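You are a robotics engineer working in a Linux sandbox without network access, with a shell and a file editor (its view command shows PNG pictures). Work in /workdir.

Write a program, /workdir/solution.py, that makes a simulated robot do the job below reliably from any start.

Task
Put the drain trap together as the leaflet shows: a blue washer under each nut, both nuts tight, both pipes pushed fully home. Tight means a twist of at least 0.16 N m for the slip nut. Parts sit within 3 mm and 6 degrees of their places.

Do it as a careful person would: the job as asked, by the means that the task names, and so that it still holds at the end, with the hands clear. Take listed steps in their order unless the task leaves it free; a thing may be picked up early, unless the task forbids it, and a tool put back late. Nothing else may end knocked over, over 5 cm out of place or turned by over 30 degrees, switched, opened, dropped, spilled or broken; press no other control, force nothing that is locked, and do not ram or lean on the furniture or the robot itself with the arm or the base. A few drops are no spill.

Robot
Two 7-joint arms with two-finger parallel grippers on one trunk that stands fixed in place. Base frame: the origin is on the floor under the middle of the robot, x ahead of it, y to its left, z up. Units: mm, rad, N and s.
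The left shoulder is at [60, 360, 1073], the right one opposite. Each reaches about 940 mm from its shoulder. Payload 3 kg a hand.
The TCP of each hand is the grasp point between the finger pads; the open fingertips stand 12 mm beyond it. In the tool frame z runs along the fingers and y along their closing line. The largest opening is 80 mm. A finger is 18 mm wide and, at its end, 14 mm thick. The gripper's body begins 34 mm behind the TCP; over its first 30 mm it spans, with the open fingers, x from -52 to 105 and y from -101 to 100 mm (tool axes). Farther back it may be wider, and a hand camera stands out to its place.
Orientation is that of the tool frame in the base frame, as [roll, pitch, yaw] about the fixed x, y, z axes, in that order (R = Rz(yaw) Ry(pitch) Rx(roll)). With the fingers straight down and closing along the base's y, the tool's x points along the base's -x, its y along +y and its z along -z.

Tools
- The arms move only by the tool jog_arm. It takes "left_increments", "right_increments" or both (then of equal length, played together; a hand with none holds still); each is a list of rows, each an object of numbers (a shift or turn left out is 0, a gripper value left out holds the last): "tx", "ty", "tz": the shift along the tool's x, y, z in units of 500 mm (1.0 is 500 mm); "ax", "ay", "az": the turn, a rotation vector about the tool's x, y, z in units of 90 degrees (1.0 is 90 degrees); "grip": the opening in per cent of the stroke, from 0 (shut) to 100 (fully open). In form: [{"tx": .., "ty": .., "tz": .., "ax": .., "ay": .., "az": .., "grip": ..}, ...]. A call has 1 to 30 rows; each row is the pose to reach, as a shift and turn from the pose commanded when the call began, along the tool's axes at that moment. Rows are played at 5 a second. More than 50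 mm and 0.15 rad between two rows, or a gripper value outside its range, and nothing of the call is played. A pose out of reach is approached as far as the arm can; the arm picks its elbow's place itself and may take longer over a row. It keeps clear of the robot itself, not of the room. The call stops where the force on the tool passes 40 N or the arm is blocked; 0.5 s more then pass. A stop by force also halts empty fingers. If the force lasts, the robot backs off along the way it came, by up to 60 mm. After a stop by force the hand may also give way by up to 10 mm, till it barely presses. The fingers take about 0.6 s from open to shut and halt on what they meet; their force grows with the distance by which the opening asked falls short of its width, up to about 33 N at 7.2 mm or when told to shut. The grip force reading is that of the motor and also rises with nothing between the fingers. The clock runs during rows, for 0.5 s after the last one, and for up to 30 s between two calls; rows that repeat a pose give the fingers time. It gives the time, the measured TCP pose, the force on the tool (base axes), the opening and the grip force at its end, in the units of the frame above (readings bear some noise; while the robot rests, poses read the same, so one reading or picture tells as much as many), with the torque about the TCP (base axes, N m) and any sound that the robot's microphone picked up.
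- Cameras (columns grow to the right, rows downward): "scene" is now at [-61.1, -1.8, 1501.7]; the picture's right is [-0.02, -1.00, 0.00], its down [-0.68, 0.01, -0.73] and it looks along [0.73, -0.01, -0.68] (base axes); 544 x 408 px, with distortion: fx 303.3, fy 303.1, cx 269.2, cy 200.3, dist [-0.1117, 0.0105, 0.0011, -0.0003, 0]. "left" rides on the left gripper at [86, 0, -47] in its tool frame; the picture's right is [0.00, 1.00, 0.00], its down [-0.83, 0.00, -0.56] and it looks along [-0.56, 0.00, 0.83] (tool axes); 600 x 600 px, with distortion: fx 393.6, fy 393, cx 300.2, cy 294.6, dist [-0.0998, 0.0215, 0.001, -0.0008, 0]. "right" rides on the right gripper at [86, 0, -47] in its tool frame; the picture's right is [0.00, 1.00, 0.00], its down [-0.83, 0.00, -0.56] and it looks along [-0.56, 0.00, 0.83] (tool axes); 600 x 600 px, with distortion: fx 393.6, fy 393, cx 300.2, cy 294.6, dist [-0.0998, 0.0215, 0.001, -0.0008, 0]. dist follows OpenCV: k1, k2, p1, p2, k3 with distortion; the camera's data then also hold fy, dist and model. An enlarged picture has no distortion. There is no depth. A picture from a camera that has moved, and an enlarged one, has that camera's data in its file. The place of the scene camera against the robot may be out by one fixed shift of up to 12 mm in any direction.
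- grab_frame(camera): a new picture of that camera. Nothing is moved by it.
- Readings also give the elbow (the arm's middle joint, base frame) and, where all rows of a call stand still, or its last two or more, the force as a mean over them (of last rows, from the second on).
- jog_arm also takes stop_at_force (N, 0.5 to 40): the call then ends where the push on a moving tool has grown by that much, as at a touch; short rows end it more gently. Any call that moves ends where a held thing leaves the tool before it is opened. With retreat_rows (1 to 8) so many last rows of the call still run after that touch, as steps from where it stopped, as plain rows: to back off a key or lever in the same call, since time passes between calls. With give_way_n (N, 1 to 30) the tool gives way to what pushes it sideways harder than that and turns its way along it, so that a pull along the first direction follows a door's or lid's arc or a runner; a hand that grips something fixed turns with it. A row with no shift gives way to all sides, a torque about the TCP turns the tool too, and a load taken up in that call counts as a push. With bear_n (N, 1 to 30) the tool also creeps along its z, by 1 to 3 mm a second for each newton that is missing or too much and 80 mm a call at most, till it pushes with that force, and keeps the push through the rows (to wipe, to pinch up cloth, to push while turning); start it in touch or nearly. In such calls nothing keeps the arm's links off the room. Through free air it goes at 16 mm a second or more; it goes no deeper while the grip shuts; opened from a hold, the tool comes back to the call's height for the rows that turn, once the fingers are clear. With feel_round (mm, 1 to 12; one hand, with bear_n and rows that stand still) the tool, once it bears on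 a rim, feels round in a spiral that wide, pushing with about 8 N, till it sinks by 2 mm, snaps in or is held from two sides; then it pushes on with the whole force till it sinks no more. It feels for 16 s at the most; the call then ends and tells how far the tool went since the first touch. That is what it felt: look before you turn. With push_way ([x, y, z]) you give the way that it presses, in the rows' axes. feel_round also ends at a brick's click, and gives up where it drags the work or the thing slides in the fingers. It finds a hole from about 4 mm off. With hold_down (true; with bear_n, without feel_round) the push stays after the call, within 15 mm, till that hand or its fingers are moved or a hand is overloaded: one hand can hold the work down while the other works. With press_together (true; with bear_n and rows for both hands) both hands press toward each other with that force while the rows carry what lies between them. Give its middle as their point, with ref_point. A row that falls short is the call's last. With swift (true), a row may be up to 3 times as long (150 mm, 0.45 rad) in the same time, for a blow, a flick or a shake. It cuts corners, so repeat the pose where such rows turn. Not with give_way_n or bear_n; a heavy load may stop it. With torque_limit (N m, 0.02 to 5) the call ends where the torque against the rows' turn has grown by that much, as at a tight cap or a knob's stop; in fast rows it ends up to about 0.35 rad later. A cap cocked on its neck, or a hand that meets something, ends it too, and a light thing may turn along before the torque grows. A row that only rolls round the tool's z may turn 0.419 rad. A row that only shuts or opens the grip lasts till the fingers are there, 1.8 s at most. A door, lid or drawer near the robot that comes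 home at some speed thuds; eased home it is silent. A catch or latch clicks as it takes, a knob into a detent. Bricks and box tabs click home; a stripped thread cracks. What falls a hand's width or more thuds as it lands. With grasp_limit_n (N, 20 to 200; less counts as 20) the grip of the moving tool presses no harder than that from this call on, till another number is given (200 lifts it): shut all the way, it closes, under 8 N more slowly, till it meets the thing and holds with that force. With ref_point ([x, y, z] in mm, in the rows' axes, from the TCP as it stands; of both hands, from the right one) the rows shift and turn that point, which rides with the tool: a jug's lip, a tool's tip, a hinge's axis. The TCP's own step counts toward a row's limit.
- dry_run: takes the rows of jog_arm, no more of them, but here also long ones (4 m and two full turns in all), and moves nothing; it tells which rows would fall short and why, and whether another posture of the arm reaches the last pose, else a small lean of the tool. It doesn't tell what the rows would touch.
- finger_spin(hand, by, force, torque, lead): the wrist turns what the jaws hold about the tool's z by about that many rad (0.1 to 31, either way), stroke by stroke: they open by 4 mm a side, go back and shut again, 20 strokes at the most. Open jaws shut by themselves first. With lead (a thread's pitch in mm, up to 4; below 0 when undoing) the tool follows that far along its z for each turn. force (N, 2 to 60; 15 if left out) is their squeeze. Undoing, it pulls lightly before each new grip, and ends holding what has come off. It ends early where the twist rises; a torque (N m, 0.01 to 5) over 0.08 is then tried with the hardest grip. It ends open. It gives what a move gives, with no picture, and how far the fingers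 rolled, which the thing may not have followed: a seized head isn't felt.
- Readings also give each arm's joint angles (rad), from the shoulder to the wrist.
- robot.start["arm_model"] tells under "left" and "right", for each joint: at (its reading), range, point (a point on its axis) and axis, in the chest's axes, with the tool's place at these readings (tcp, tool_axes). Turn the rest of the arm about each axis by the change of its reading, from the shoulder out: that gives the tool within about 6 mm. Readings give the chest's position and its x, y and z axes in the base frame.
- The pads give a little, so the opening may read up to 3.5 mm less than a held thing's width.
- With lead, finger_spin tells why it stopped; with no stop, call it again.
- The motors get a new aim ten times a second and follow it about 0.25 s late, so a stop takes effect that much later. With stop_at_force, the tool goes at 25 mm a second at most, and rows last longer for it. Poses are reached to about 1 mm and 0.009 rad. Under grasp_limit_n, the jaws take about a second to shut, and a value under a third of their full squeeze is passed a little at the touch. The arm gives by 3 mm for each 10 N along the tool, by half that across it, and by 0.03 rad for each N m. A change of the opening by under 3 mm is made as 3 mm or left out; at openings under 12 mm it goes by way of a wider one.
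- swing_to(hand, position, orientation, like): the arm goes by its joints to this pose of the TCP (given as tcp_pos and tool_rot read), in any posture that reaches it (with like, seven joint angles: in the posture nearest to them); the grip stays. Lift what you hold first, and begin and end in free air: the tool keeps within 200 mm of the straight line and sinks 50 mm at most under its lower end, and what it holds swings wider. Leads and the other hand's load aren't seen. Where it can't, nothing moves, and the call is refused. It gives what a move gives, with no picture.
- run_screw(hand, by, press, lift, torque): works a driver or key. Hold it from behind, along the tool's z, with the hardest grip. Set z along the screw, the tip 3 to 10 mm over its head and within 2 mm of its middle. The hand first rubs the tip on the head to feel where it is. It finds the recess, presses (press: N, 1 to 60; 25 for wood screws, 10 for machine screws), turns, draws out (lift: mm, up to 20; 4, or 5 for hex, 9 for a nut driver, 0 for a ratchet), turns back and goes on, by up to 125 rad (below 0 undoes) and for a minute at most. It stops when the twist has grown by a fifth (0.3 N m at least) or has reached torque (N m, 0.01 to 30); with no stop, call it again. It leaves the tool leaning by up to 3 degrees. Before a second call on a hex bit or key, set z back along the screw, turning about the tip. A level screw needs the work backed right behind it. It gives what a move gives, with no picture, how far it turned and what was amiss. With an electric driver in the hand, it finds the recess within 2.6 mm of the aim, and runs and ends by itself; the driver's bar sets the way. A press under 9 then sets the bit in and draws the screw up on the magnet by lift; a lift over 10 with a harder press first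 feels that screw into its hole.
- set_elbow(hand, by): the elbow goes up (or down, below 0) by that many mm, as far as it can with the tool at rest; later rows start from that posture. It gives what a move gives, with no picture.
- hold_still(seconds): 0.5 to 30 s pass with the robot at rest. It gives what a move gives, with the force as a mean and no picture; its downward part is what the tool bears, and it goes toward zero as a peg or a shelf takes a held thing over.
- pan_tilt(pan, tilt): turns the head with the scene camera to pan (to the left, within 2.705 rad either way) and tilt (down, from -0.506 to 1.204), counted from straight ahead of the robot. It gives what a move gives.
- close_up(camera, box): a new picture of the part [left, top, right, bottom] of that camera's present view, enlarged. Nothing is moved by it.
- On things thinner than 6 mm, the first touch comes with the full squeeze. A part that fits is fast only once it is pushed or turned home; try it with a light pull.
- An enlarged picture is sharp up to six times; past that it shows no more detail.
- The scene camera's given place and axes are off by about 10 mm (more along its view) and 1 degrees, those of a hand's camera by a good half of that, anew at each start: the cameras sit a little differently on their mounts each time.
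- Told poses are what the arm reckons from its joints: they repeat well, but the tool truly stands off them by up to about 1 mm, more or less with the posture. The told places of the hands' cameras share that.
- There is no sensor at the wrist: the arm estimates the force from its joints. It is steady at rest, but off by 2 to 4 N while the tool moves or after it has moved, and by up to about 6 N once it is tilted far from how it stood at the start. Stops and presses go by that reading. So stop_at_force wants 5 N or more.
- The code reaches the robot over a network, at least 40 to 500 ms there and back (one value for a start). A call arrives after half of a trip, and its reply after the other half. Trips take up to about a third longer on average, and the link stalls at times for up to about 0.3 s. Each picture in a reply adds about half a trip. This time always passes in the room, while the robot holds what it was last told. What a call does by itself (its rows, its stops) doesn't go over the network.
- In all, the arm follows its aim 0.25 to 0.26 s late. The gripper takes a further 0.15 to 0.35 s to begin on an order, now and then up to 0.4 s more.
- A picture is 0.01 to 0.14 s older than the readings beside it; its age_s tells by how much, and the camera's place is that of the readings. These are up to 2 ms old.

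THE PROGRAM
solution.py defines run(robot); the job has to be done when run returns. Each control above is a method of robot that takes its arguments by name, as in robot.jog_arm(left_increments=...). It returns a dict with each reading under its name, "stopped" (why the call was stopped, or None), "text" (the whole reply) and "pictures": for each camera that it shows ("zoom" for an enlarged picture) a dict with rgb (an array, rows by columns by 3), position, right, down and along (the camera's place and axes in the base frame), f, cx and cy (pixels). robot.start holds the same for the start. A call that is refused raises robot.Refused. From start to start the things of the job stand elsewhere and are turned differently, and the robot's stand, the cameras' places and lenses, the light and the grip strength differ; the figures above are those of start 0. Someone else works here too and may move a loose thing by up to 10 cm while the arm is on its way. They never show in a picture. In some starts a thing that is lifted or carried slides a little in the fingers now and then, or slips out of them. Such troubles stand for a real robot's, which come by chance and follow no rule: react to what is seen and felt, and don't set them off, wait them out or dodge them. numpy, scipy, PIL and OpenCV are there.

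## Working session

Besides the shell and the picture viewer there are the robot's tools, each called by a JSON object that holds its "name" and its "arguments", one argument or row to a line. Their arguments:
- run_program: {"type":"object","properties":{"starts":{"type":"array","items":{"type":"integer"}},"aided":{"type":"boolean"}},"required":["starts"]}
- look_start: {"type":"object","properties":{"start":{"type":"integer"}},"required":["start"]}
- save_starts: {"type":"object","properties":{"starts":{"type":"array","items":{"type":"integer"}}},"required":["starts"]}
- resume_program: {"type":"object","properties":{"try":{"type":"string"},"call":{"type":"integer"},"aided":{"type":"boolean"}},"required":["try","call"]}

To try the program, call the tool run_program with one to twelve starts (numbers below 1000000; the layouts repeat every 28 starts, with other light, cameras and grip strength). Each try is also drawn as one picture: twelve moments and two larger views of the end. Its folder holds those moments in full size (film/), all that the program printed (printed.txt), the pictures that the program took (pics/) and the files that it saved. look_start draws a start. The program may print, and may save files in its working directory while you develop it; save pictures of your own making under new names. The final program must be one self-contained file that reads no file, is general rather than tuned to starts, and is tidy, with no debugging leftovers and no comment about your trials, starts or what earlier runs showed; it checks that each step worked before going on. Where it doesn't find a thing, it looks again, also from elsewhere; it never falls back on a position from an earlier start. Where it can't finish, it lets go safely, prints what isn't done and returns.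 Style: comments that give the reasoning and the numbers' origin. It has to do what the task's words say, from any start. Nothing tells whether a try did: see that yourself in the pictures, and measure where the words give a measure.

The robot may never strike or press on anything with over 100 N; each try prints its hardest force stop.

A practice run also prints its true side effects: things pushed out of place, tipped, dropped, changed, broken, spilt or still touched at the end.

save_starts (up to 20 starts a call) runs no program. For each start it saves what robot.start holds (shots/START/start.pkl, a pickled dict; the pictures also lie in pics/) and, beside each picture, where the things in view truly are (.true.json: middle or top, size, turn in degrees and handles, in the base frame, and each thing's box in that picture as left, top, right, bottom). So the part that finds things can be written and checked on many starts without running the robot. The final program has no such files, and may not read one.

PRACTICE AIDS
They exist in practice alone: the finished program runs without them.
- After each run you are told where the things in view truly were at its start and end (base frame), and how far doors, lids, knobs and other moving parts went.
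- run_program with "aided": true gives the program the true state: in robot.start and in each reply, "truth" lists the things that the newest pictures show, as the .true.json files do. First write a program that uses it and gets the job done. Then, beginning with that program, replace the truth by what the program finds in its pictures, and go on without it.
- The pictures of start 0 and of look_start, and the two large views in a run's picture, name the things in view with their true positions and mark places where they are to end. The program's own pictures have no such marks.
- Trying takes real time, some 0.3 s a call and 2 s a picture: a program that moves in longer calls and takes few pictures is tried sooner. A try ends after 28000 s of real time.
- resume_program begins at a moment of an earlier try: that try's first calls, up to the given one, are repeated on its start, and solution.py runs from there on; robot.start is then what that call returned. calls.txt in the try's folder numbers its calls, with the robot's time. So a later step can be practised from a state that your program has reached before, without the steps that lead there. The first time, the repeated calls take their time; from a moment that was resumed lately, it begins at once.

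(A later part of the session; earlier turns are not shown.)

```bash
cd /workdir/dev; cat p3_find.py p4_arms.py
```

```text
# ---------------------------------------------------------------------------
# Finding things. Cheap cues give guesses; the edge models then have to confirm
# a guess from two places, which also rules out the drawings on the leaflet.
# ---------------------------------------------------------------------------

CONFIRMED = 0.5  # share of a model's samples on an edge; chance gives about 0.25


def colour_mask(view, mix):
    """Ratios of the balanced colours, so that brightness doesn't matter. Wood has green/red 0.75, blue/red 0.5."""
    r, g, b = np.moveaxis(np.minimum(view.rgb * view.gains, 255) + 4, 2, 0)  # an overexposed white stays white
    if mix == BLUE:
        mask = (b > 1.25 * r) & (b > 1.12 * g) & (b - r > 12)
    elif mix == RED:  # its green is as low as its blue, while that of wood lies halfway up to the red
        mask = (g < 0.66 * r) & (g - b < 0.2 * (r - b)) & (r > 35)
    else:
        mask = (b > 0.7 * r) & (b < 1.4 * r) & (g < 1.12 * r) & (b > 1.25 * np.median(b))
    return cv2.medianBlur((mask & (view.hidden == 0)).astype(np.uint8), 3)  # against the grain's specks


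def circle_from(view, outline):
    """The direction, angular radius and two possible axes of a circle with this outline, or None."""
    rays = view.rays(outline)
    axes = bringing(Z, unit(rays.mean(0)))
    flat = rays @ axes
    flat = 1000 * flat[:, :2] / flat[:, 2:]
    middle, sizes, degrees = cv2.fitEllipse(flat.astype(np.float32))
    if not min(sizes) > 0.25 * max(sizes):
        return None
    ways = about(Z, degrees)
    if abs(np.linalg.norm((flat - middle) @ ways[:2, :2] / sizes * 2, axis=1) - 1).mean() > 0.05:
        return None
    ray = axes @ unit(np.r_[middle, 1000])
    aslant, short = min(sizes) / max(sizes), axes @ ways[:, np.argmin(sizes)]
    return ray, max(sizes) / 2000, [s * np.sqrt(1 - aslant ** 2) * short - aslant * ray for s in (1, -1)]


def holes(view):
    """Round holes in white things. Light and shade vary, so many thresholds are tried."""
    found = []
    for level in range(240, 40, -12):
        outlines, family = cv2.findContours((view.rgb[..., 2] > level).astype(np.uint8),
                                            cv2.RETR_CCOMP, cv2.CHAIN_APPROX_NONE)
        for i, outline in enumerate(outlines):
            circle = family[0, i, 3] >= 0 and len(outline) > 45 and circle_from(view, outline)
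            if circle and not any(np.linalg.norm(circle[0] - ray) + abs(circle[1] - size) < 0.2 * size
                                  for ray, size, _ in found):
                found.append(circle)
    return found


def discs(view, mix):
    """Round patches of a colour."""
    mask = cv2.morphologyEx(colour_mask(view, mix), cv2.MORPH_CLOSE, np.ones((5, 5), np.uint8))
    hulls = [cv2.convexHull(outline) for outline in
             cv2.findContours(mask, cv2.RETR_EXTERNAL, cv2.CHAIN_APPROX_NONE)[0] if len(outline) > 45]
    return list(filter(None, (circle_from(view, hull) for hull in hulls if len(hull) > 7)))


def confirm(views, model, frame, pivot):
    """How well the two best views bear a pose out, and the pose that they give together."""
    shares = [fit([view], model, frame, [2, 2, 2, 3, 3, 3], (5, 2.5, 1.5), pivot)[1] for view in views]
    order = np.argsort(shares)[::-1]
    good = [views[i] for i in order if shares[i] > CONFIRMED]
    if len(good) < 2:
        return 0.0, frame
    return shares[order[0]] + shares[order[1]], fit(good, model, frame, [4, 4, 4, 6, 6, 6], (5, 4), pivot)[0]


def mouth_frame(which):
    """A mouth in the bench frame: origin on the board under the bend, y toward the high mouth."""
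    return pose([0, MOUTH_SPACING / 2 * (1 if which == "high" else -1), MOUTH_HEIGHTS[which]])


def both_mouths(eye):
    rows = []
    for which in MOUTH_HEIGHTS:
        place = mouth_frame(which)[:3, 3]
        rows.append(MOUTH.edges(eye - place))
        rows[-1][:, 0] += place
    return np.concatenate(rows)


def find_bench(views):
    """The bench frame from a pair of mouths at the right spacing and heights, or None."""
    rims = []
    for view in views:
        for ray, size, axes in holes(view):
            if max(axis[2] for axis in axes) > 0.9:
                first = pose(view.eye + ray * MOUTH.inner[0, 0] / size + RECESS * Z)
                frame, share = fit([view], MOUTH.edges, first, [15, 15, 15, 0, 0, 0])
                if share > 0.8 * CONFIRMED:
                    rims.append((share, frame[:3, 3]))
    rims = [rim for _, rim in sorted(rims, key=lambda entry: -entry[0])]
    step, tried, best = MOUTH_HEIGHTS["high"] - MOUTH_HEIGHTS["low"], [], (0.0, None)
    for high in rims:
        for low in rims:
            dx, dy, dz = high - low
            origin = (high + low) / 2 - Z * np.mean(list(MOUTH_HEIGHTS.values()))
            if (abs(np.hypot(dx, dy) - MOUTH_SPACING) < 8 and abs(dz - step) < 10
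                    and all(np.linalg.norm(origin - other) > 3 for other in tried)):
                tried.append(origin)
                frame = pose(origin, rotation(Z * np.arctan2(-dx, dy)))
                frame = fit(views, both_mouths, frame, [4, 4, 4, 0, 0, 4], (6, 4, 3))[0]
                best = max(best, (confirm(views, both_mouths, frame, 133 * Z)[0], frame), key=first_item)
    return best[1]


# Where loose parts are looked for, in the bench frame: the board and as far round it as the arms reach.
SEARCH_LOW, SEARCH_HIGH = np.array([-330, -560]), np.array([210, 560])


def rests(kind, frame, scene, doubt):
    """Whether a part so placed would lie on something, neither in the air nor sunk in."""
    skin = carry(frame, kind.skin)
    place = carry(inverse(scene.bench), skin[0])[:2]
    floor, trap = scene.over_floor(skin).min(), scene.from_trap(skin).min()
    on_the_floor = abs(floor) < doubt and trap > -doubt
    steep = abs(frame[2, 2]) < 0.7  # only a mouth can hold it so
    on_the_trap = trap < doubt and floor > (CRADLE_HEIGHT if steep else -doubt)
    return (on_the_floor or on_the_trap) and (place > SEARCH_LOW).all() and (place < SEARCH_HIGH).all()


def round_guesses(kind, view, circles):
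    """Poses, either way up, for a part whose hole (white ones) or outline (washers) was seen."""
    radius, level = {NUT: (20.5, 18.5), TAILPIECE: (17.15, 108), RED_WASHER: (22, 11), BLUE_WASHER: (23, 4)}[kind]
    for ray, size, axes in circles:
        seen = view.eye + ray * radius / size
        axes = [Z, -Z] + [side * axis for axis in axes for side in (1, -1) if axis[2] < 0.98 and kind is not TAILPIECE]
        for axis in axes:
            if axis[2] > 0 or kind is not BLUE_WASHER:  # which is alike on both sides
                yield pose(seen - level * axis, bringing(Z, axis))


def pipe_guesses(kind, views, scene, ups):
    """Poses of a pipe with one of some directions up, likeliest first: its core is white, and its sides aren't."""
    cell, found = 4, []
    xs, ys = (np.arange(a, b, cell) for a, b in zip(SEARCH_LOW, SEARCH_HIGH))
    masks = [colour_mask(view, WHITE).astype(np.float32) for view in views]

    @functools.cache
    def whiteness(level, room):
        """How well the views agree that a level's cells are white, where they have room from trap and leaflet."""
        points, white, seen = carry(scene.bench, grid(xs, ys, [level])).reshape(len(xs), len(ys), 3), 0, 0
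        for view, mask in zip(views, masks):
            at = view.project(points)
            white, seen = white + view.sample(at, mask) * view.shows(at), seen + view.shows(at)
        return cv2.blur((white / np.maximum(seen, 2)) ** 2 * (scene.distance(points, scene.loose) > room), (5, 5))

    def mean_whiteness(points, room=-np.inf):
        """Of some points, for each cell that they can be shifted to."""
        return sum(np.roll(whiteness(2 * cell * round(k / 2), room), (-round(i), -round(j)), (0, 1))
                   for i, j, k in points / cell) / len(points)

    line = ELBOW.line[2::4] if kind is ELBOW else np.arange(12, 100, 12)[:, None] * Z
    for up, floor in itertools.product(ups, (0, -BOARD_THICKNESS, PEG_HEIGHT)):
        stance, peaks = turned(pose(-kind.middle), bringing(up, Z), 0 * Z), []
        stance = shifted(stance, Z * (floor - carry(stance, kind.skin)[:, 2].min()))
        core = carry(stance, line)
        sides = (core[::2, None] + 32 * spokes(8)).reshape(-1, 3)
        sides = sides[Part(kind, stance).distance(sides) > 8]
        for yaw in range(0, 360, 10):
            match = mean_whiteness(core @ about(Z, yaw).T, 0) - mean_whiteness(sides @ about(Z, yaw).T)
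            i, j = np.unravel_index(match.argmax(), match.shape)
            peaks.append((match.max(), scene.bench @ pose([xs[i], ys[j], 0], about(Z, yaw)) @ stance))
        found += [peak for i, peak in enumerate(peaks) if peak[0] >= max(0.3, peaks[i - 1][0], peaks[i - 35][0])]
    return [frame for _, frame in sorted(found, key=first_item, reverse=True)]


def find_pipe(kind, views, scene):
    """The score and pose of a lying tailpiece or of the elbow, which mostly stands or lies flat but can rest anyhow."""
    best, anyhow = (0.0, None), [unit(up) for up in grid(*3 * [span(1, 1)]) if up.any()]
    for ups in ([Z], [Y, -Y], anyhow) if kind is ELBOW else ([Y],):
        for guess in pipe_guesses(kind, views, scene, ups)[:12]:
            for loose, reaches in (([6, 6, 6, 8, 8, 8], (9, 7, 5, 4)),  # the wide reach draws in one that is propped up
                                   ([15, 15, 15, 25, 25, 25], (24, 20, 16, 12, 9, 6, 4))):
                frame = fit(views, kind.edges, guess, loose, reaches, kind.middle)[0]
                if rests(kind, frame, scene, 15):
                    best = max(best, confirm(views, kind.edges, frame, kind.middle), key=first_item)
        if best[0] > 1.55:  # one leg alone gives up to 1.4
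            break
    return best


def in_its_mouth(views, scene, kind, which):
    """The score and pose of a pipe that stands in its mouth, where white on white gives no cue."""
    seat, best = scene.seat(kind, which), (0.0, None)
    for view in views:
        frame = search(view, kind.edges, [seat] if kind.symmetric else spun(seat), np.zeros((1, 3)), 5.0)
        model = outline([Part(kind, frame)], scene.fitted)
        frame = fit(views, model, frame, [1, 1, 2, 4, 4, 10], (12, 9, 6, 4), SOCKET * Z)[0]
        best = max(best, confirm(views, model, frame, kind.middle), key=first_item)
        if best[0] or kind.symmetric:
            break
    return best


def lodged(views, scene, kind, which):
    """The score and pose of a ring that has fallen into a mouth, where it stays at any slant, partly hidden."""
    last, best = scene.stacks[which][-1], (0.0, None)
    top = carry(last.frame, last.kind.height * Z)
    frames = [turned(pose(top - kind.middle), about(Z, heading) @ about(Y, slant), top)
              for heading, slant in grid(range(0, 360, 20), range(20, 100 if kind is BLUE_WASHER else 170, 20))]
    for view in views[-4:]:
        frame = search(view, kind.edges, frames, grid(span(6, 3), span(6, 3), range(0, 30, 3)), 3.0)
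        for reaches in ((9, 6), (4, 2.5)):
            model = outline([Part(kind, frame)], scene.fitted)
            frame = fit(views, model, frame, [5, 5, 5, 15, 15, 0], reaches, kind.middle)[0]
        best = max(best, confirm(views, model, frame, kind.middle), key=first_item)
    return best


def convincing(views, scene, part, score):
    """More is asked of a find where a chance match is likely."""
    if part.kind in PIPES.values():  # any two straight edges give a third of its outline
        return score > 1.35
    if scene.over_floor(part.middle) > CRADLE_HEIGHT:  # the mouths are full of circles, but in sight of all views
        model, loose = outline([part], scene.fitted), [2, 2, 2, 1, 1, 1]
        shares = [fit([view], model, part.frame, loose, (4, 2.5, 1.5), part.kind.middle)[1] for view in views]
        return sum(shares) > 0.6 * np.count_nonzero(shares)  # a ring gives two thirds or more, the circles about half
    return True


def find_parts(views, scene, wanted):
    """The loose parts as (kind, pose), at most as many of a kind as the list wanted names."""
    white_holes, found = [holes(view) for view in views], []
    for kind in dict.fromkeys(wanted):
        if kind in PIPES.values():
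            found.append((*find_pipe(kind, views, scene), kind))
        for view, circles in zip(views, white_holes) if kind is not ELBOW else ():
            circles = circles if kind.mix == WHITE else discs(view, kind.mix)
            guesses = [fit([view], kind.edges, frame, [15, 15, 15, 8, 8, 0], pivot=kind.middle)
                       for frame in round_guesses(kind, view, circles) if rests(kind, frame, scene, 60)]
            found += [(*confirm(views, kind.edges, frame, kind.middle), kind)
                      for frame, share in guesses if share > CONFIRMED and rests(kind, frame, scene, 15)]
    found += [(*in_its_mouth(views, scene, kind, which), kind) for which, kind in PIPES.items()
              if kind in wanted and scene.stacks[which][-1].kind is NUT]
    found += [(*lodged(views, scene, kind, which), kind) for which in scene.stacks
              for kind in wanted[:1] if kind not in PIPES.values()]  # the one whose turn it is
    parts = []
    for score, frame, kind in sorted(filter(first_item, found), key=first_item, reverse=True):
        middle = carry(frame, kind.middle)
        if (sum(other is kind for other, _ in parts) < wanted.count(kind)
                and all(np.linalg.norm(other.middle - middle) > 6 for other in scene.fitted if other.kind is kind)
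                and all(np.linalg.norm(carry(place, other.middle) - middle) > 25 for other, place in parts)
                and rests(kind, frame, scene, 7) and convincing(views, scene, Part(kind, frame), score)):
            parts.append((kind, frame))
    # A rough guess often suits one camera only; the other one's views now join in and fix the distance.
    return [(kind, confirm(views, outline([Part(kind, frame)], scene.fitted), frame, kind.middle)[1])
            for kind, frame in parts]


def find_in_hand(view, tool, part, scene):
    """The pose and share of a held part, which can slide between the pads and turn about their closing line."""
    model, pivot = outline([part], scene.parts), (inverse(part.frame) @ tool)[:3, 3]
    loose = [2, 2, 2, 4, 4, 0 if part.kind.symmetric else 4]
    frame, share = fit([view], model, part.frame, loose, pivot=pivot)
    # The farther a pose is from the expected one, the better it has to fit; the far ones are tried last.
    for swings, slides, handicap in ((span(27, 9), span(12, 1), 0.03), (span(63, 9), span(24, 1.5), 0.1)):
        for swing in swings:
            frames = [turned(part.frame, about(tool[:3, 1], swing + more), tool[:3, 3]) for more in span(3, 3)]
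            slid = search(view, model, frames, grid(slides, [0], slides) @ tool[:3, :3].T, 3.0)
            slid, seen = fit([view], model, slid, loose, pivot=pivot)
            if seen - handicap > share:
                frame, share = slid, seen - handicap
        if share > 0.7:
            break
    return frame, share


# ---------------------------------------------------------------------------
# The arms
# ---------------------------------------------------------------------------

DOWN = np.diag([-1.0, 1, -1])  # fingers down, camera toward the robot
STROKE = 80.0
SIDE = {"left": 1, "right": -1}
ROW_KEYS = ("tx", "ty", "tz", "ax", "ay", "az")  # in units of 500 mm and of 90 degrees


class Trouble(Exception):
    """A step did not work out."""


class Askew(Trouble):
    """A part doesn't sit right, but all is still where it is believed to be."""


def attitude(yaw, lean=0.0):
    """The tool's axes: turned about the vertical, and leaning its camera side down."""
    return about(Z, yaw) @ about(Y, -lean) @ DOWN


class Arm:
    """One arm with its camera. Both arms share the latest readings."""

    def __init__(self, robot, readings, hand):
        self.robot, self.readings, self.hand, self.side = robot, readings, hand, SIDE[hand]
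        model = robot.start["arm_model"][hand]
        joints, way = np.array(model["point"]), np.array(model["tool_axes"])[2]
        self.shoulder = joints[0] + readings["chest position"]
        self.length = np.linalg.norm(joints[3] - joints[0]) + np.linalg.norm(joints[4] - joints[3])
        to_tcp = np.array(model["tcp"]) - joints[4]
        self.wrist_back = to_tcp @ way
        self.wrist_aside = np.linalg.norm(np.cross(to_tcp, way))
        self.aim, self.doubt = self.tool, 0.3  # the commanded pose, from which rows count, and its variance (mm²)
        self.mount = self.told_mount = inverse(self.tool) @ told_frame(robot.start["pictures"][hand])
        self.gains = np.ones(3)

    # Readings

    @property
    def tool(self):
        axes = Rotation.from_euler("xyz", self.readings[self.hand + "_tool_rot"]).as_matrix()
        return pose(self.readings[self.hand + "_tcp_pos"], axes)

    @property
    def opening(self):
        return self.readings[self.hand + "_opening"]

    def call(self, control, **arguments):
        reply = getattr(self.robot, control)(**arguments)
        self.readings.update(reply)
        return reply

    def picture(self):
        return self.call("grab_frame", camera=self.hand)["pictures"][self.hand]

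    def calibrate(self, pictures):
        mount, share = find_mount(pictures, self.told_mount, self.opening)
        if share > CONFIRMED:
            self.mount = mount
        self.gains = find_gains(pictures, self.mount, self.opening)

    def view(self, picture, tool, opening):
        view = View(picture, tool @ self.mount, self.gains)
        hide_fingers(view, tool, opening)
        return view

    def look(self):
        return self.view(self.picture(), self.tool, self.opening)

    # Reach

    def bearing(self, point):
        """The direction from the shoulder to a point, in degrees."""
        return np.degrees(np.arctan2(point[1] - self.shoulder[1], point[0] - self.shoulder[0]))

    def wrist(self, tool):
        """The wrist stands beside the tool's axis, on the shoulder's side when the arm is stretched."""
        way = tool[:3, 2]
        back = tool[:3, 3] - self.wrist_back * way
        home = self.shoulder - back
        return back + self.wrist_aside * unit(home - (home @ way) * way)

    def slack(self, tool):
        """How many mm the arm could still stretch."""
        return self.length - np.linalg.norm(self.wrist(tool) - self.shoulder)

    def yaw(self, tool):
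        """The turn about the tool's axis, counted so that it never crosses the last joint's stop."""
        x = bringing(tool[:3, 2], -Z) @ tool[:3, 0]
        middle = self.bearing(tool[:3, 3]) - 45 * self.side  # the joint's range is lopsided by 45 degrees
        return middle + (np.degrees(np.arctan2(-x[1], -x[0])) - middle + 180) % 360 - 180

    def roll(self, tool):
        """Roughly how far the last joint is from the middle of its range of +-164 degrees."""
        return self.yaw(tool) - self.bearing(tool[:3, 3]) + 45 * self.side

    def reaches(self, tool, slack=6):
        return self.slack(tool) > slack and abs(self.roll(tool)) < 150

    def drawn_in(self, tool):
        """The pose, brought as much nearer to the shoulder as the arm needs."""
        home = unit((self.shoulder - tool[:3, 3]) * [1, 1, 0])
        return shifted(tool, home * max(5 - self.slack(tool), 0))

    # Motion

    def line(self, start, end, step=40.0, turn=7.5):
        """Poses along a straight line; the default steps stay within a row's 50 mm and 0.15 rad."""
        yaws = self.yaw(start), self.yaw(end)
        tilts = [rotation_vector(bringing(-Z, tool[:3, 2])) for tool in (start, end)]
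        degrees = abs(yaws[1] - yaws[0]) + np.degrees(np.linalg.norm(tilts[1] - tilts[0]))
        count = int(max(gap(start, end)[0] / step, degrees / turn)) + 1
        return [pose(start[:3, 3] + s * (end[:3, 3] - start[:3, 3]),
                     rotation(tilts[0] + s * (tilts[1] - tilts[0])) @ attitude(yaws[0] + s * (yaws[1] - yaws[0])))
                for s in np.arange(1, count + 1) / count]

    def route(self, corners, start=None, **steps):
        corners = [self.aim if start is None else start] + list(corners)
        return [tool for a, b in zip(corners, corners[1:]) for tool in self.line(a, b, **steps)]

    def rows(self, tools, opening=None):
        back, rows = inverse(self.aim), []
        for tool in tools:
            step = back @ tool
            values = np.r_[step[:3, 3] / 500, rotation_vector(step) / (np.pi / 2)]
            rows.append(dict(zip(ROW_KEYS, values.tolist())))
            if opening is not None:
                rows[-1]["grip"] = float(np.clip(100 * opening / STROKE, 0, 100))
        return rows

    def play(self, rows, **options):
        """Returns why the call stopped early, or None."""
        stopped = self.call("jog_arm", **{self.hand + "_increments": rows}, **options)["stopped"]
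        values = np.array([rows[-1][key] for key in ROW_KEYS])
        aim = self.aim @ pose(500 * values[:3], rotation(np.pi / 2 * values[3:]))
        if stopped or max(gap(aim, self.tool)) > 5:  # the robot goes on from where it is
            self.aim, self.doubt = self.tool, 0.3
        else:
            # Each move misses its aim by a fresh 0.3 mm, and the record's axes may be out by 0.005 rad:
            # after a long move the measured place says more about the aim, after a short one the record.
            self.doubt += 0.01 + (0.005 * gap(aim, self.aim)[0]) ** 2
            trust = self.doubt / (self.doubt + 0.3 ** 2)
            self.aim, self.doubt = shifted(aim, trust * (self.tool - aim)[:3, 3]), self.doubt * (1 - trust)
        return stopped

    def tuck_in(self):
        """While the hand lies level, the arm's elbow wanders outward, to where furniture may stand."""
        if self.side * (self.readings[self.hand + "_elbow"][1] - self.shoulder[1]) > 110:
            self.call("set_elbow", hand=self.hand, by=300)
            self.aim, self.doubt = self.tool, 0.3

    def move(self, *corners, opening=None, **steps):
        """Go through free air. The last pose is repeated so that the arm settles before it is read."""
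        for way in (corners, corners[-1:]):
            tools = self.route(way, **steps)
            while tools:
                self.tuck_in()
                now, tools = tools[:29], tools[29:]
                stopped = self.play(self.rows(now + now[-1:], opening))
                if stopped:
                    raise Trouble(f"the {self.hand} hand did not get through: {stopped}")
            if max(gap(self.tool, corners[-1])) < 6:
                return
        raise Trouble(f"the {self.hand} hand fell short of its aim")

    def feel(self, tool, force, step=3.0):
        """Creep toward a pose; True if something was met on the way."""
        tools = self.route([tool], step=max(step, gap(self.aim, tool)[0] / 28))
        return self.play(self.rows(tools + tools[-1:]), stop_at_force=force) is not None

    def grip(self, opening):
        self.play(self.rows([self.aim], opening))

    def can_follow(self, *corners):
        """Ask the robot itself, which also knows its other joints' stops and its own body."""
        tools = self.route(corners, step=150, turn=35)
        try:
            return "every row is in reach" in self.robot.dry_run(
                **{self.hand + "_increments": self.rows(tools[:30])})["text"]
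        except self.robot.Refused:
            return False
```

```bash
cd /workdir/dev; cat p5_plan.py
```

```text
# ---------------------------------------------------------------------------
# The scene as it is believed to be, and planning in it
# ---------------------------------------------------------------------------


class Part:
    """A part of some kind, and its pose in the base frame."""

    def __init__(self, kind, frame):
        self.kind, self.frame = kind, frame

    @property
    def middle(self):
        return carry(self.frame, self.kind.middle)

    @property
    def fallen(self):
        return angle(self.frame[:3, 2], Z) > 40

    def distance(self, points):
        return self.kind.distance(carry(inverse(self.frame), points))

    def solid(self, points):
        return self.kind.solid(carry(inverse(self.frame), points))


def outline(parts, others):
    """The edge model of some parts as one body, in the first one's frame, less what others hide."""
    def model(eye):
        eye, rows = carry(parts[0].frame, eye), []
        for part in parts:
            edges = placed(part.kind.edges(carry(inverse(part.frame), eye)), part.frame)
            for other in others:
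                if other is not part and np.linalg.norm(other.middle - part.middle) < 160:
                    edges = unhidden(edges, eye, other.solid)
            rows.append(edges)
        return placed(np.concatenate(rows), inverse(parts[0].frame))
    return model


# Points on the hand's surface in the tool frame, from the robot's data and from pictures of it.
PAD = np.array([p for p in grid(span(8.8, 0.8), [0], np.arange(-5, 12.1, 0.5)) if abs(p[0]) + p[2] < 18.7])
PAD_MIDDLE = 3.4
FINGER = np.r_[grid([-6.6, 6.6], [0, 14.3], [12]), grid([-8.8, 0, 8.8], [0, 14.3], [-5, 9.5]),
               grid([-11, 0, 11], [26.3], [-21, -30])]
HAND = np.r_[grid([-22, 0, 22], span(100, 20), [-34]), grid([-31, 31], span(100, 20), [-60, -80, -100]),
             grid([75, 105], [-13, 13], [-34, -65]), grid([52], [-13, 13], [-62]),  # the camera and its strut
             grid([-37, -52], [-15, 15], [-35, -72]),
             np.concatenate([r * spokes(16) + z * Z for r, z in ((45, -105), (60, -130), (60, -160))])]
LENS = np.array([[86.0, 0, -47]])
WRIST_RADIUS = 65.0


def finger_points(opening):
    one = FINGER + Y * opening / 2
    return np.r_[one, one * [1, -1, 1]]


def from_hand(points, width):
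    """Distance to a hand whose fingers open and shut on a part of that width, in its tool frame."""
    p = np.concatenate([points[..., :1], abs(points[..., 1:2]), points[..., 2:]], -1)
    return np.minimum.reduce([box_distance(p, (-11, width / 2, -34), (11, width / 2 + 35, 12)),
                              box_distance(p, (-31, -100, -105), (31, 100, -34)),
                              box_distance(p, (-52, -15, -72), (105, 15, -34)),
                              cylinder_distance(p, WRIST_RADIUS, -270, -105)])


class Scene:
    """The board and what is on it. Its fixtures were measured in pictures, in the bench frame."""

    def __init__(self, bench):
        self.bench, self.loose = bench, []
        self.levels = [bench[2, 3]]  # the board's height, by each look at the bend
        # Each mouth, with what has been fitted to it so far.
        self.stacks = {which: [Part(MOUTH, bench @ mouth_frame(which))] for which in MOUTH_HEIGHTS}

    @property
    def fitted(self):
        return self.stacks["low"] + self.stacks["high"]

    @property
    def parts(self):
        return self.loose + self.fitted

    def base(self, kind, which):
        """What a part is fitted to. The tailpiece has some play, so for the red washer it counts alone."""
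        stack = self.stacks[which]
        return [part for part in stack if part.kind is TAILPIECE] if kind is RED_WASHER else stack

    def seat(self, kind, which):
        """Where a part belongs in the finished trap."""
        if kind is RED_WASHER:
            frames = [part.frame for part in self.base(kind, which)] + [self.seat(TAILPIECE, which)]
            return frames[0] @ pose((TAILPIECE.height - SPIGOT) * Z)
        depth = {BLUE_WASHER: RECESS, NUT: NUT_SEATS}.get(kind, SOCKET)
        return self.stacks[which][0].frame @ pose(-depth * Z, about(Z, -90))  # the outlet points away

    def under(self, part):
        """What a part lies on at a mouth. It is taken from there as it was put there, with the fingers at the rim."""
        return [other for other in self.fitted if other.distance(part.middle) < 12]

    def level(self, part):
        """One picture gives a tilt to a degree or two; a part with under five lies flat, unless it hangs on a rim."""
        axis = part.frame[:3, 2]
        if part.kind.symmetric and abs(axis[2]) > 0.996 and not self.under(part):
            part.frame = turned(part.frame, bringing(axis, np.sign(axis[2]) * Z), part.middle)

    def free_place(self, body=10 * Z):
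        """The place in the middle of the board's near half, where both hands reach, with most room for a body."""
        places = carry(self.bench, grid([-150, -125], span(50, 10), [0]))
        return pose(places[self.distance(places[:, None] + body).min(1).argmax()])

    def over_floor(self, points):
        """Distance to what things lie on: table, board and the two pairs of rails."""
        p = carry(inverse(self.bench), points)
        p[..., 1] = abs(p[..., 1])
        return np.minimum.reduce([p[..., 2] + BOARD_THICKNESS, box_distance(p, (-200, -260, -50), (100, 260, 0)),
                                  box_distance(p, (-157, 96, 0), (-93, 124, RAIL_HEIGHT))])

    def from_trap(self, points, spared=()):
        """Distance to the cradle, the two pegs beside it, the bend and what is fitted to it."""
        p = carry(inverse(self.bench), points)
        found = [box_distance(p, (-34, -82, 0), (34, 82, 64)), box_distance(p, (-25, -82, 0), (25, 82, CRADLE_HEIGHT))]
        found += [cylinder_distance(p - (20, aside, 0), 16, 0, PEG_HEIGHT) for aside in (200, -160)]
        found += [cylinder_distance(p - mouth_frame(which)[:3, 3], MOUTH.radius, -100, -16) for which in self.stacks]
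        return np.minimum.reduce(found + [part.distance(points) for part in self.fitted if part not in spared])

    def distance(self, points, spared=()):
        """Distance to all but the floor. The leaflet stands 130 mm or more behind the bend, leaning back."""
        leaflet = (carry(inverse(self.bench), points) - 130 * X) @ [-0.94, 0, 0.34]
        return np.minimum.reduce([leaflet, self.from_trap(points, spared)]
                                 + [part.distance(points) for part in self.loose if part not in spared])

    def room(self, arm, tools, opening, spared=()):
        """For each pose, how many mm the hand has to spare beyond the doubt in the models.

        The fingers may touch the spared parts, and come right down to the floor.
        """
        def free(points):
            return np.minimum(self.over_floor(points), self.distance(points))

        fingers, wrists = carry_each(tools, finger_points(opening)), np.array([arm.wrist(tool) for tool in tools])
        floor = self.over_floor(fingers).min(1)
        return np.minimum.reduce([np.where(floor > 0, np.inf, floor), self.distance(fingers, spared).min(1) - 1.5,
                                  free(carry_each(tools, HAND)).min(1) - 3, free(wrists) - WRIST_RADIUS])

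    def way(self, arm, end, opening, load=None):
        """The lowest clear way to a pose: up, across and down. load: points of a held part (tool frame)."""
        below = finger_points(opening) if load is None else np.r_[finger_points(opening), load]

        def room(tools):
            tools = [arm.drawn_in(tool) for tool in tools]
            points = carry_each(tools, below)
            return min(self.room(arm, tools, opening).min(), self.distance(points).min(), self.over_floor(points).min())

        def in_the_open(tool):
            """The nearest pose on the same level that has nothing above it; the outlet overhangs."""
            for shift in [0 * X] + [far * way for far in (25, 50, 80, 120) for way in spokes(12)]:
                out = shifted(tool, shift)
                in_reach = arm.reaches(out, 0) or not shift.any()
                if in_reach and room(arm.route([out, shifted(out, 180 * Z)], tool, step=20)) > 2:
                    return out
            return tool

        first, last = in_the_open(arm.aim), in_the_open(end)
        for level in min(first[2, 3], last[2, 3]) + np.arange(0, 400, 20):
            a, b = (shifted(tool, Z * max(level - tool[2, 3], 0)) for tool in (first, last))
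            if room([a] + arm.line(a, b, 12, 5)) > 15:
                tools = arm.route([first, a, b], step=35) + arm.route([last, end], b, step=18)  # arrive slowly
                return [arm.drawn_in(tool) for tool in tools[:-1]] + [end]
        raise Trouble(f"the {arm.hand} hand has no clear way")


PLAY = 8.0    # how much wider than a part the fingers open to let go of it
HOVER = 50.0  # from this far over a grasp, the hand's camera has the part in the middle of its picture


def over(tool, height=HOVER):
    """The pose from which the fingers come down round a part without brushing it."""
    closing = tool[:3, 1]
    return shifted(tool, height * (Z - (Z @ closing) * closing))


def ring_hold(lean, lowest, band):
    """The tool in a ring's frame: the pads end at the height lowest, and meet the band with their middle."""
    axes = attitude(0, lean)
    pad = PAD @ axes.T
    rise = lowest - pad[:, 2].min()
    meeting = (pad[:, 2] + rise >= band[0]) & (pad[:, 2] + rise <= band[1])
    return pose([-pad[meeting, 0].mean(), 0, rise], axes)


def pipe_hold(point, axes):
    return pose(point - PAD_MIDDLE * axes[:, 2], axes)


def holds(kind):
    """The ways to hold a part, as (the tool in the part's frame, a cost).

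    The mouths lie at the limit of an upright hand's reach. Leaning about the
    closing line gains reach and leaves the grip as it is.
    """
    leans = range(-40, 41, 5)
    if kind is BLUE_WASHER:  # it has to stand out under the fingertips to enter its recess
        return [(ring_hold(lean, 1.5, (2, 6)), (lean / 12) ** 2) for lean in leans]
    if kind is RED_WASHER:
        return [(ring_hold(lean, 6, (SPIGOT, 13)), (lean / 15) ** 2) for lean in leans]
    if kind is NUT:  # held high, the hand passes over the other mouth
        return [(ring_hold(lean, lowest, (0, 18)), (lean / 15) ** 2 + lowest / 6)
                for lean in leans for lowest in (4, 7, 10)]
    if kind is TAILPIECE:  # just under the flange; the steep leans are for one that lies
        return [(pipe_hold(85 * Z, attitude(0, lean)), (lean / 25 - 0.6) ** 2) for lean in range(-80, 81, 10)]
    # With the camera low beyond the outlet, it sees the elbow's lower end and the mouth.
    return [(pipe_hold(np.array([60, 0, ELBOW.level]), about(X, tilt) @ attitude(180, lean)),
             abs(lean - 25) / 10 + abs(tilt) / 15) for lean in (15, 25, 35) for tilt in range(-40, 41, 10)]


def spun(frame):
    return [frame @ pose(axes=about(Z, spin)) for spin in range(0, 360, 10)]


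def stances(kind, frame):
    """The poses that count as the same for a part."""
    return spun(frame) if kind.symmetric else [frame]


@functools.cache
def any_holds(kind):
    """Ways to hold a part from all sides, for one that has fallen over."""
    if kind in PIPES.values():
        stations = ([pose(z * Z) for z in (15, 35, 55, 85)] if kind is TAILPIECE else
                    [pose(z * Z) for z in (15, 35, 55)]
                    + [pose(ELBOW.outlet - back * X, about(Y, 90)) for back in (15, 35, 55)])
        found = [frame @ pipe_hold(0 * Z, attitude(0, side * lean)) for station in stations for frame in spun(station)
                 for lean in (50, 70, 90, 110, 130) for side in (1, -1)]
    else:
        found = [frame @ ring_hold(lean, 1, (0, kind.height - SPIGOT * (kind is RED_WASHER and side[2, 2] < 0)))
                 for side in (pose(), kind.swap) for frame in spun(side) for lean in range(-90, 91, 10)]
    body = np.r_[HAND, finger_points(kind.width + 2 * PLAY)]
    clear = kind.distance(carry_each(found, body)).min(1) > 2
    in_sight = kind.distance(carry_each(found, LENS))[:, 0] > 40  # any nearer, it fills the picture
    return np.array(found)[clear & in_sight]


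def apart(kind, hold, others, room=6):
    """For each of the other holds, whether a second hand can take it while the first one has its hold."""
    body = np.r_[HAND, finger_points(kind.width), finger_points(kind.width + 2 * PLAY)]
    others = inverse(hold) @ np.reshape(others, (-1, 4, 4))
    facing = others[:, 2, 2] < 0.1  # so that each hand backs away from the other
    facing[facing] = np.minimum(*(from_hand(carry_each(frames, body), kind.width).min(1)
                                  for frames in (others[facing], np.linalg.inv(others[facing])))) > room
    return facing


def costs(scene, arm, tools, opening, spared, rise=HOVER):
    """How awkward it is to come down to each of these poses; infinite where it can't be done.

    A cost of 1 is a mild drawback: only 7 mm of room, or 15 mm of reach to spare, or a wrist twisted by 80 degrees.
    """
    result = np.full(len(tools), np.inf)
    near = [i for i, tool in enumerate(tools)
            if tool[2, 2] < -0.1 and arm.reaches(tool) and arm.reaches(over(tool, rise))]
    if near:
        steps = [over(tools[i], height) for i in near for height in range(0, 160, 25)]
        for i, rooms in zip(near, scene.room(arm, steps, opening, spared).reshape(len(near), -1)):
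            room, roofed = rooms[:3].min(), rooms.min() < 2  # under a roof the hand has to come in from the side
            if room > 0:
                slack = min(arm.slack(tools[i]), arm.slack(over(tools[i], rise)))
                twist = arm.yaw(tools[i]) - arm.bearing(tools[i][:3, 3])
                drawbacks = max(12 - room, 0) / 5, max(30 - slack, 0) / 15, twist / 80
                result[i] = np.square(drawbacks).sum() + 2 * roofed
    return result


def goals(scene, arm, kind, which, hold, rise=40):
    """The spins with which a part so held can be set on its seat, best first, each after its cost."""
    spins, seat = stances(kind, pose()), scene.seat(kind, which)
    each = costs(scene, arm, [seat @ spin @ hold for spin in spins], kind.width + PLAY, scene.stacks[which],
                 ENTRY[kind] + rise)
    return [(each[i], spins[i]) for i in np.argsort(each) if each[i] < np.inf]


def approaches(scene, arm, part, tools):
    """Those of some tool poses in which a part can be grasped, as (cost, the tool, opening)."""
    for opening, extra in ((part.kind.width + 2 * PLAY, 0), (part.kind.width + PLAY, 1)):
        each = costs(scene, arm, tools, opening, [part] + scene.under(part))
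        each += (5 * np.array(tools)[:, 2, 1]) ** 2 * part.kind.symmetric  # a finger that is lower meets the table
        yield from ((each[i] + extra, tools[i], opening) for i in np.flatnonzero(each < np.inf))


Grasp = collections.namedtuple("Grasp", "cost part arm tool opening goal")


def grasps(scene, arms, parts, which):
    """Grasps that suit both where a part lies and where it goes, best first."""
    kind, found = parts[0].kind, []
    for hold, cost in sorted(holds(kind), key=lambda entry: entry[1]):
        if found and cost > found[0].cost + 1:
            break
        for arm in arms:
            for there, spin in goals(scene, arm, kind, which, hold)[:1]:
                goal = scene.seat(kind, which) @ spin @ hold
                for part in parts:
                    tools = [frame @ hold for frame in stances(kind, part.frame)]
                    found += [Grasp(cost + there + here, part, arm, tool, opening, goal)
                              for here, tool, opening in approaches(scene, arm, part, tools)]
        found.sort(key=first_item)
    return found


def onward_holds(scene, arm, other, kind, which, more):
    """An arm's holds, best first, from which a part can be fitted after so many more hand-overs."""
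    if not more:
        found = [(cost + there, hold) for hold, cost in holds(kind)
                 for there, _ in goals(scene, arm, kind, which, hold)[:1]]
        return np.reshape([spin @ hold for _, hold in sorted(found, key=first_item)[:12]
                           for spin in stances(kind, pose())], (-1, 4, 4))
    merit = np.zeros(len(any_holds(kind)))
    for rank, hold in enumerate(onward_holds(scene, other, arm, kind, which, more - 1)[:36]):
        merit += apart(kind, hold, any_holds(kind)) / (rank + 1)
    return any_holds(kind)[np.argsort(-merit)[:np.count_nonzero(merit)]]


def any_grasps(scene, arms, parts, which):
    """Grasps that merely get a part off the table, best first: upright, and with few hand-overs to follow."""
    kind, found = parts[0].kind, []
    for arm, other in (arms, arms[::-1]):
        best = [Grasp(cost + (angle(tool[:3, 2], -Z) / 25) ** 2 + (10 * tool[2, 1]) ** 2,
                      part, arm, tool, opening, None)
                for part in parts for cost, tool, opening in approaches(scene, arm, part, part.frame @ any_holds(kind))]
        onward = [onward_holds(scene, other, arm, kind, which, more) for more in (0, 1) if best]
        for grasp in sorted(best, key=first_item)[:40]:
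            once, twice = (apart(kind, inverse(grasp.part.frame) @ grasp.tool, holds).any() for holds in onward)
            found.append(grasp._replace(cost=grasp.cost + (0 if once else 4 if twice else 10)))
    return sorted(found, key=first_item)


def meetings(scene, giver, held, taker, hold):
    """Poses of a part, over the middle of the board's near half, in which both hands can hold it; best first."""
    place, found = carry(scene.bench, [-165, 0, 300]), []
    facing = bringing(unit(held[:3, 2] - hold[:3, 2]), taker.side * Y)  # each hand stays on its own side
    for degrees in range(0, 360, 20):
        axes = about(Y, degrees) @ facing
        frame = pose(place - axes @ (held[:3, 3] + hold[:3, 3]) / 2, axes)
        tools = {giver: frame @ held, taker: frame @ hold}
        if all(tool[2, 2] < 0.2 and arm.reaches(tool) and scene.room(arm, [tool], STROKE)[0] > 15
               for arm, tool in tools.items()):
            found.append((sum((arm.roll(tool) / 90) ** 2 + tool[2, 2] for arm, tool in tools.items()), frame))
    return [frame for _, frame in sorted(found, key=first_item)]


def strokes(scene, arms, which):
    """Ways to turn a nut, best first: (cost, arm, hold, spin at a stroke's start, degrees in a stroke)."""
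    found = []
    for arm in arms:
        for hold, cost in holds(NUT):
            tools = [frame @ hold for frame in stances(NUT, scene.seat(NUT, which))]
            each = costs(scene, arm, tools, NUT.width + PLAY, scene.stacks[which], NUT_SEATS)
            for steps in (4, 6, 9, 12):
                worst = np.max([np.roll(each, i) for i in range(steps + 1)], 0)
                if worst.min() < np.inf:
                    found.append((cost + worst.min() + 30 / steps, arm, hold, 10 * worst.argmin(), 10 * steps))
    return sorted(found, key=first_item)


def rake_pose(scene, arm, pipe, hold, ring, shift):
    """The best pose of the tool in which a held pipe can draw a ring along by the shift, or None.

    The pipe stands aslant, so that the lowest part of its rim dips into the
    ring's hole until it spans the hole, or nearly its own width.
    """
    chord = np.sqrt(PIPE_END ** 2 - min(ring.kind.bore, PIPE_END - 1.5) ** 2)  # from the pipe's axis
    hole, along, found = ring.middle + Z * ring.kind.height / 2, np.linspace(0, 1, 8)[:, None] * shift, []
    for heading, slant in grid(range(0, 360, 20), (20, 30, 40, 50)):
        axes = about(Z, heading) @ about(Y, slant)
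        frames = spun(pose(hole - chord * axes[:, 0], axes))
        each = costs(scene, arm, [frame @ hold for frame in frames], pipe.width, [], 25)
        for i in np.flatnonzero(each < np.inf):
            tools = [shifted(frames[i] @ hold, step) for step in along]
            skin = carry(frames[i], pipe.skin) + along[:, None]
            room = min(scene.room(arm, tools, pipe.width).min(), scene.distance(skin, [ring]).min())
            if room > 3 and scene.over_floor(skin).min() > 3 and arm.reaches(tools[-1]):
                found.append((each[i] + abs(slant - 30) / 20 + 20 / room, tools[0]))
    return min(found, key=first_item)[1] if found else None
```

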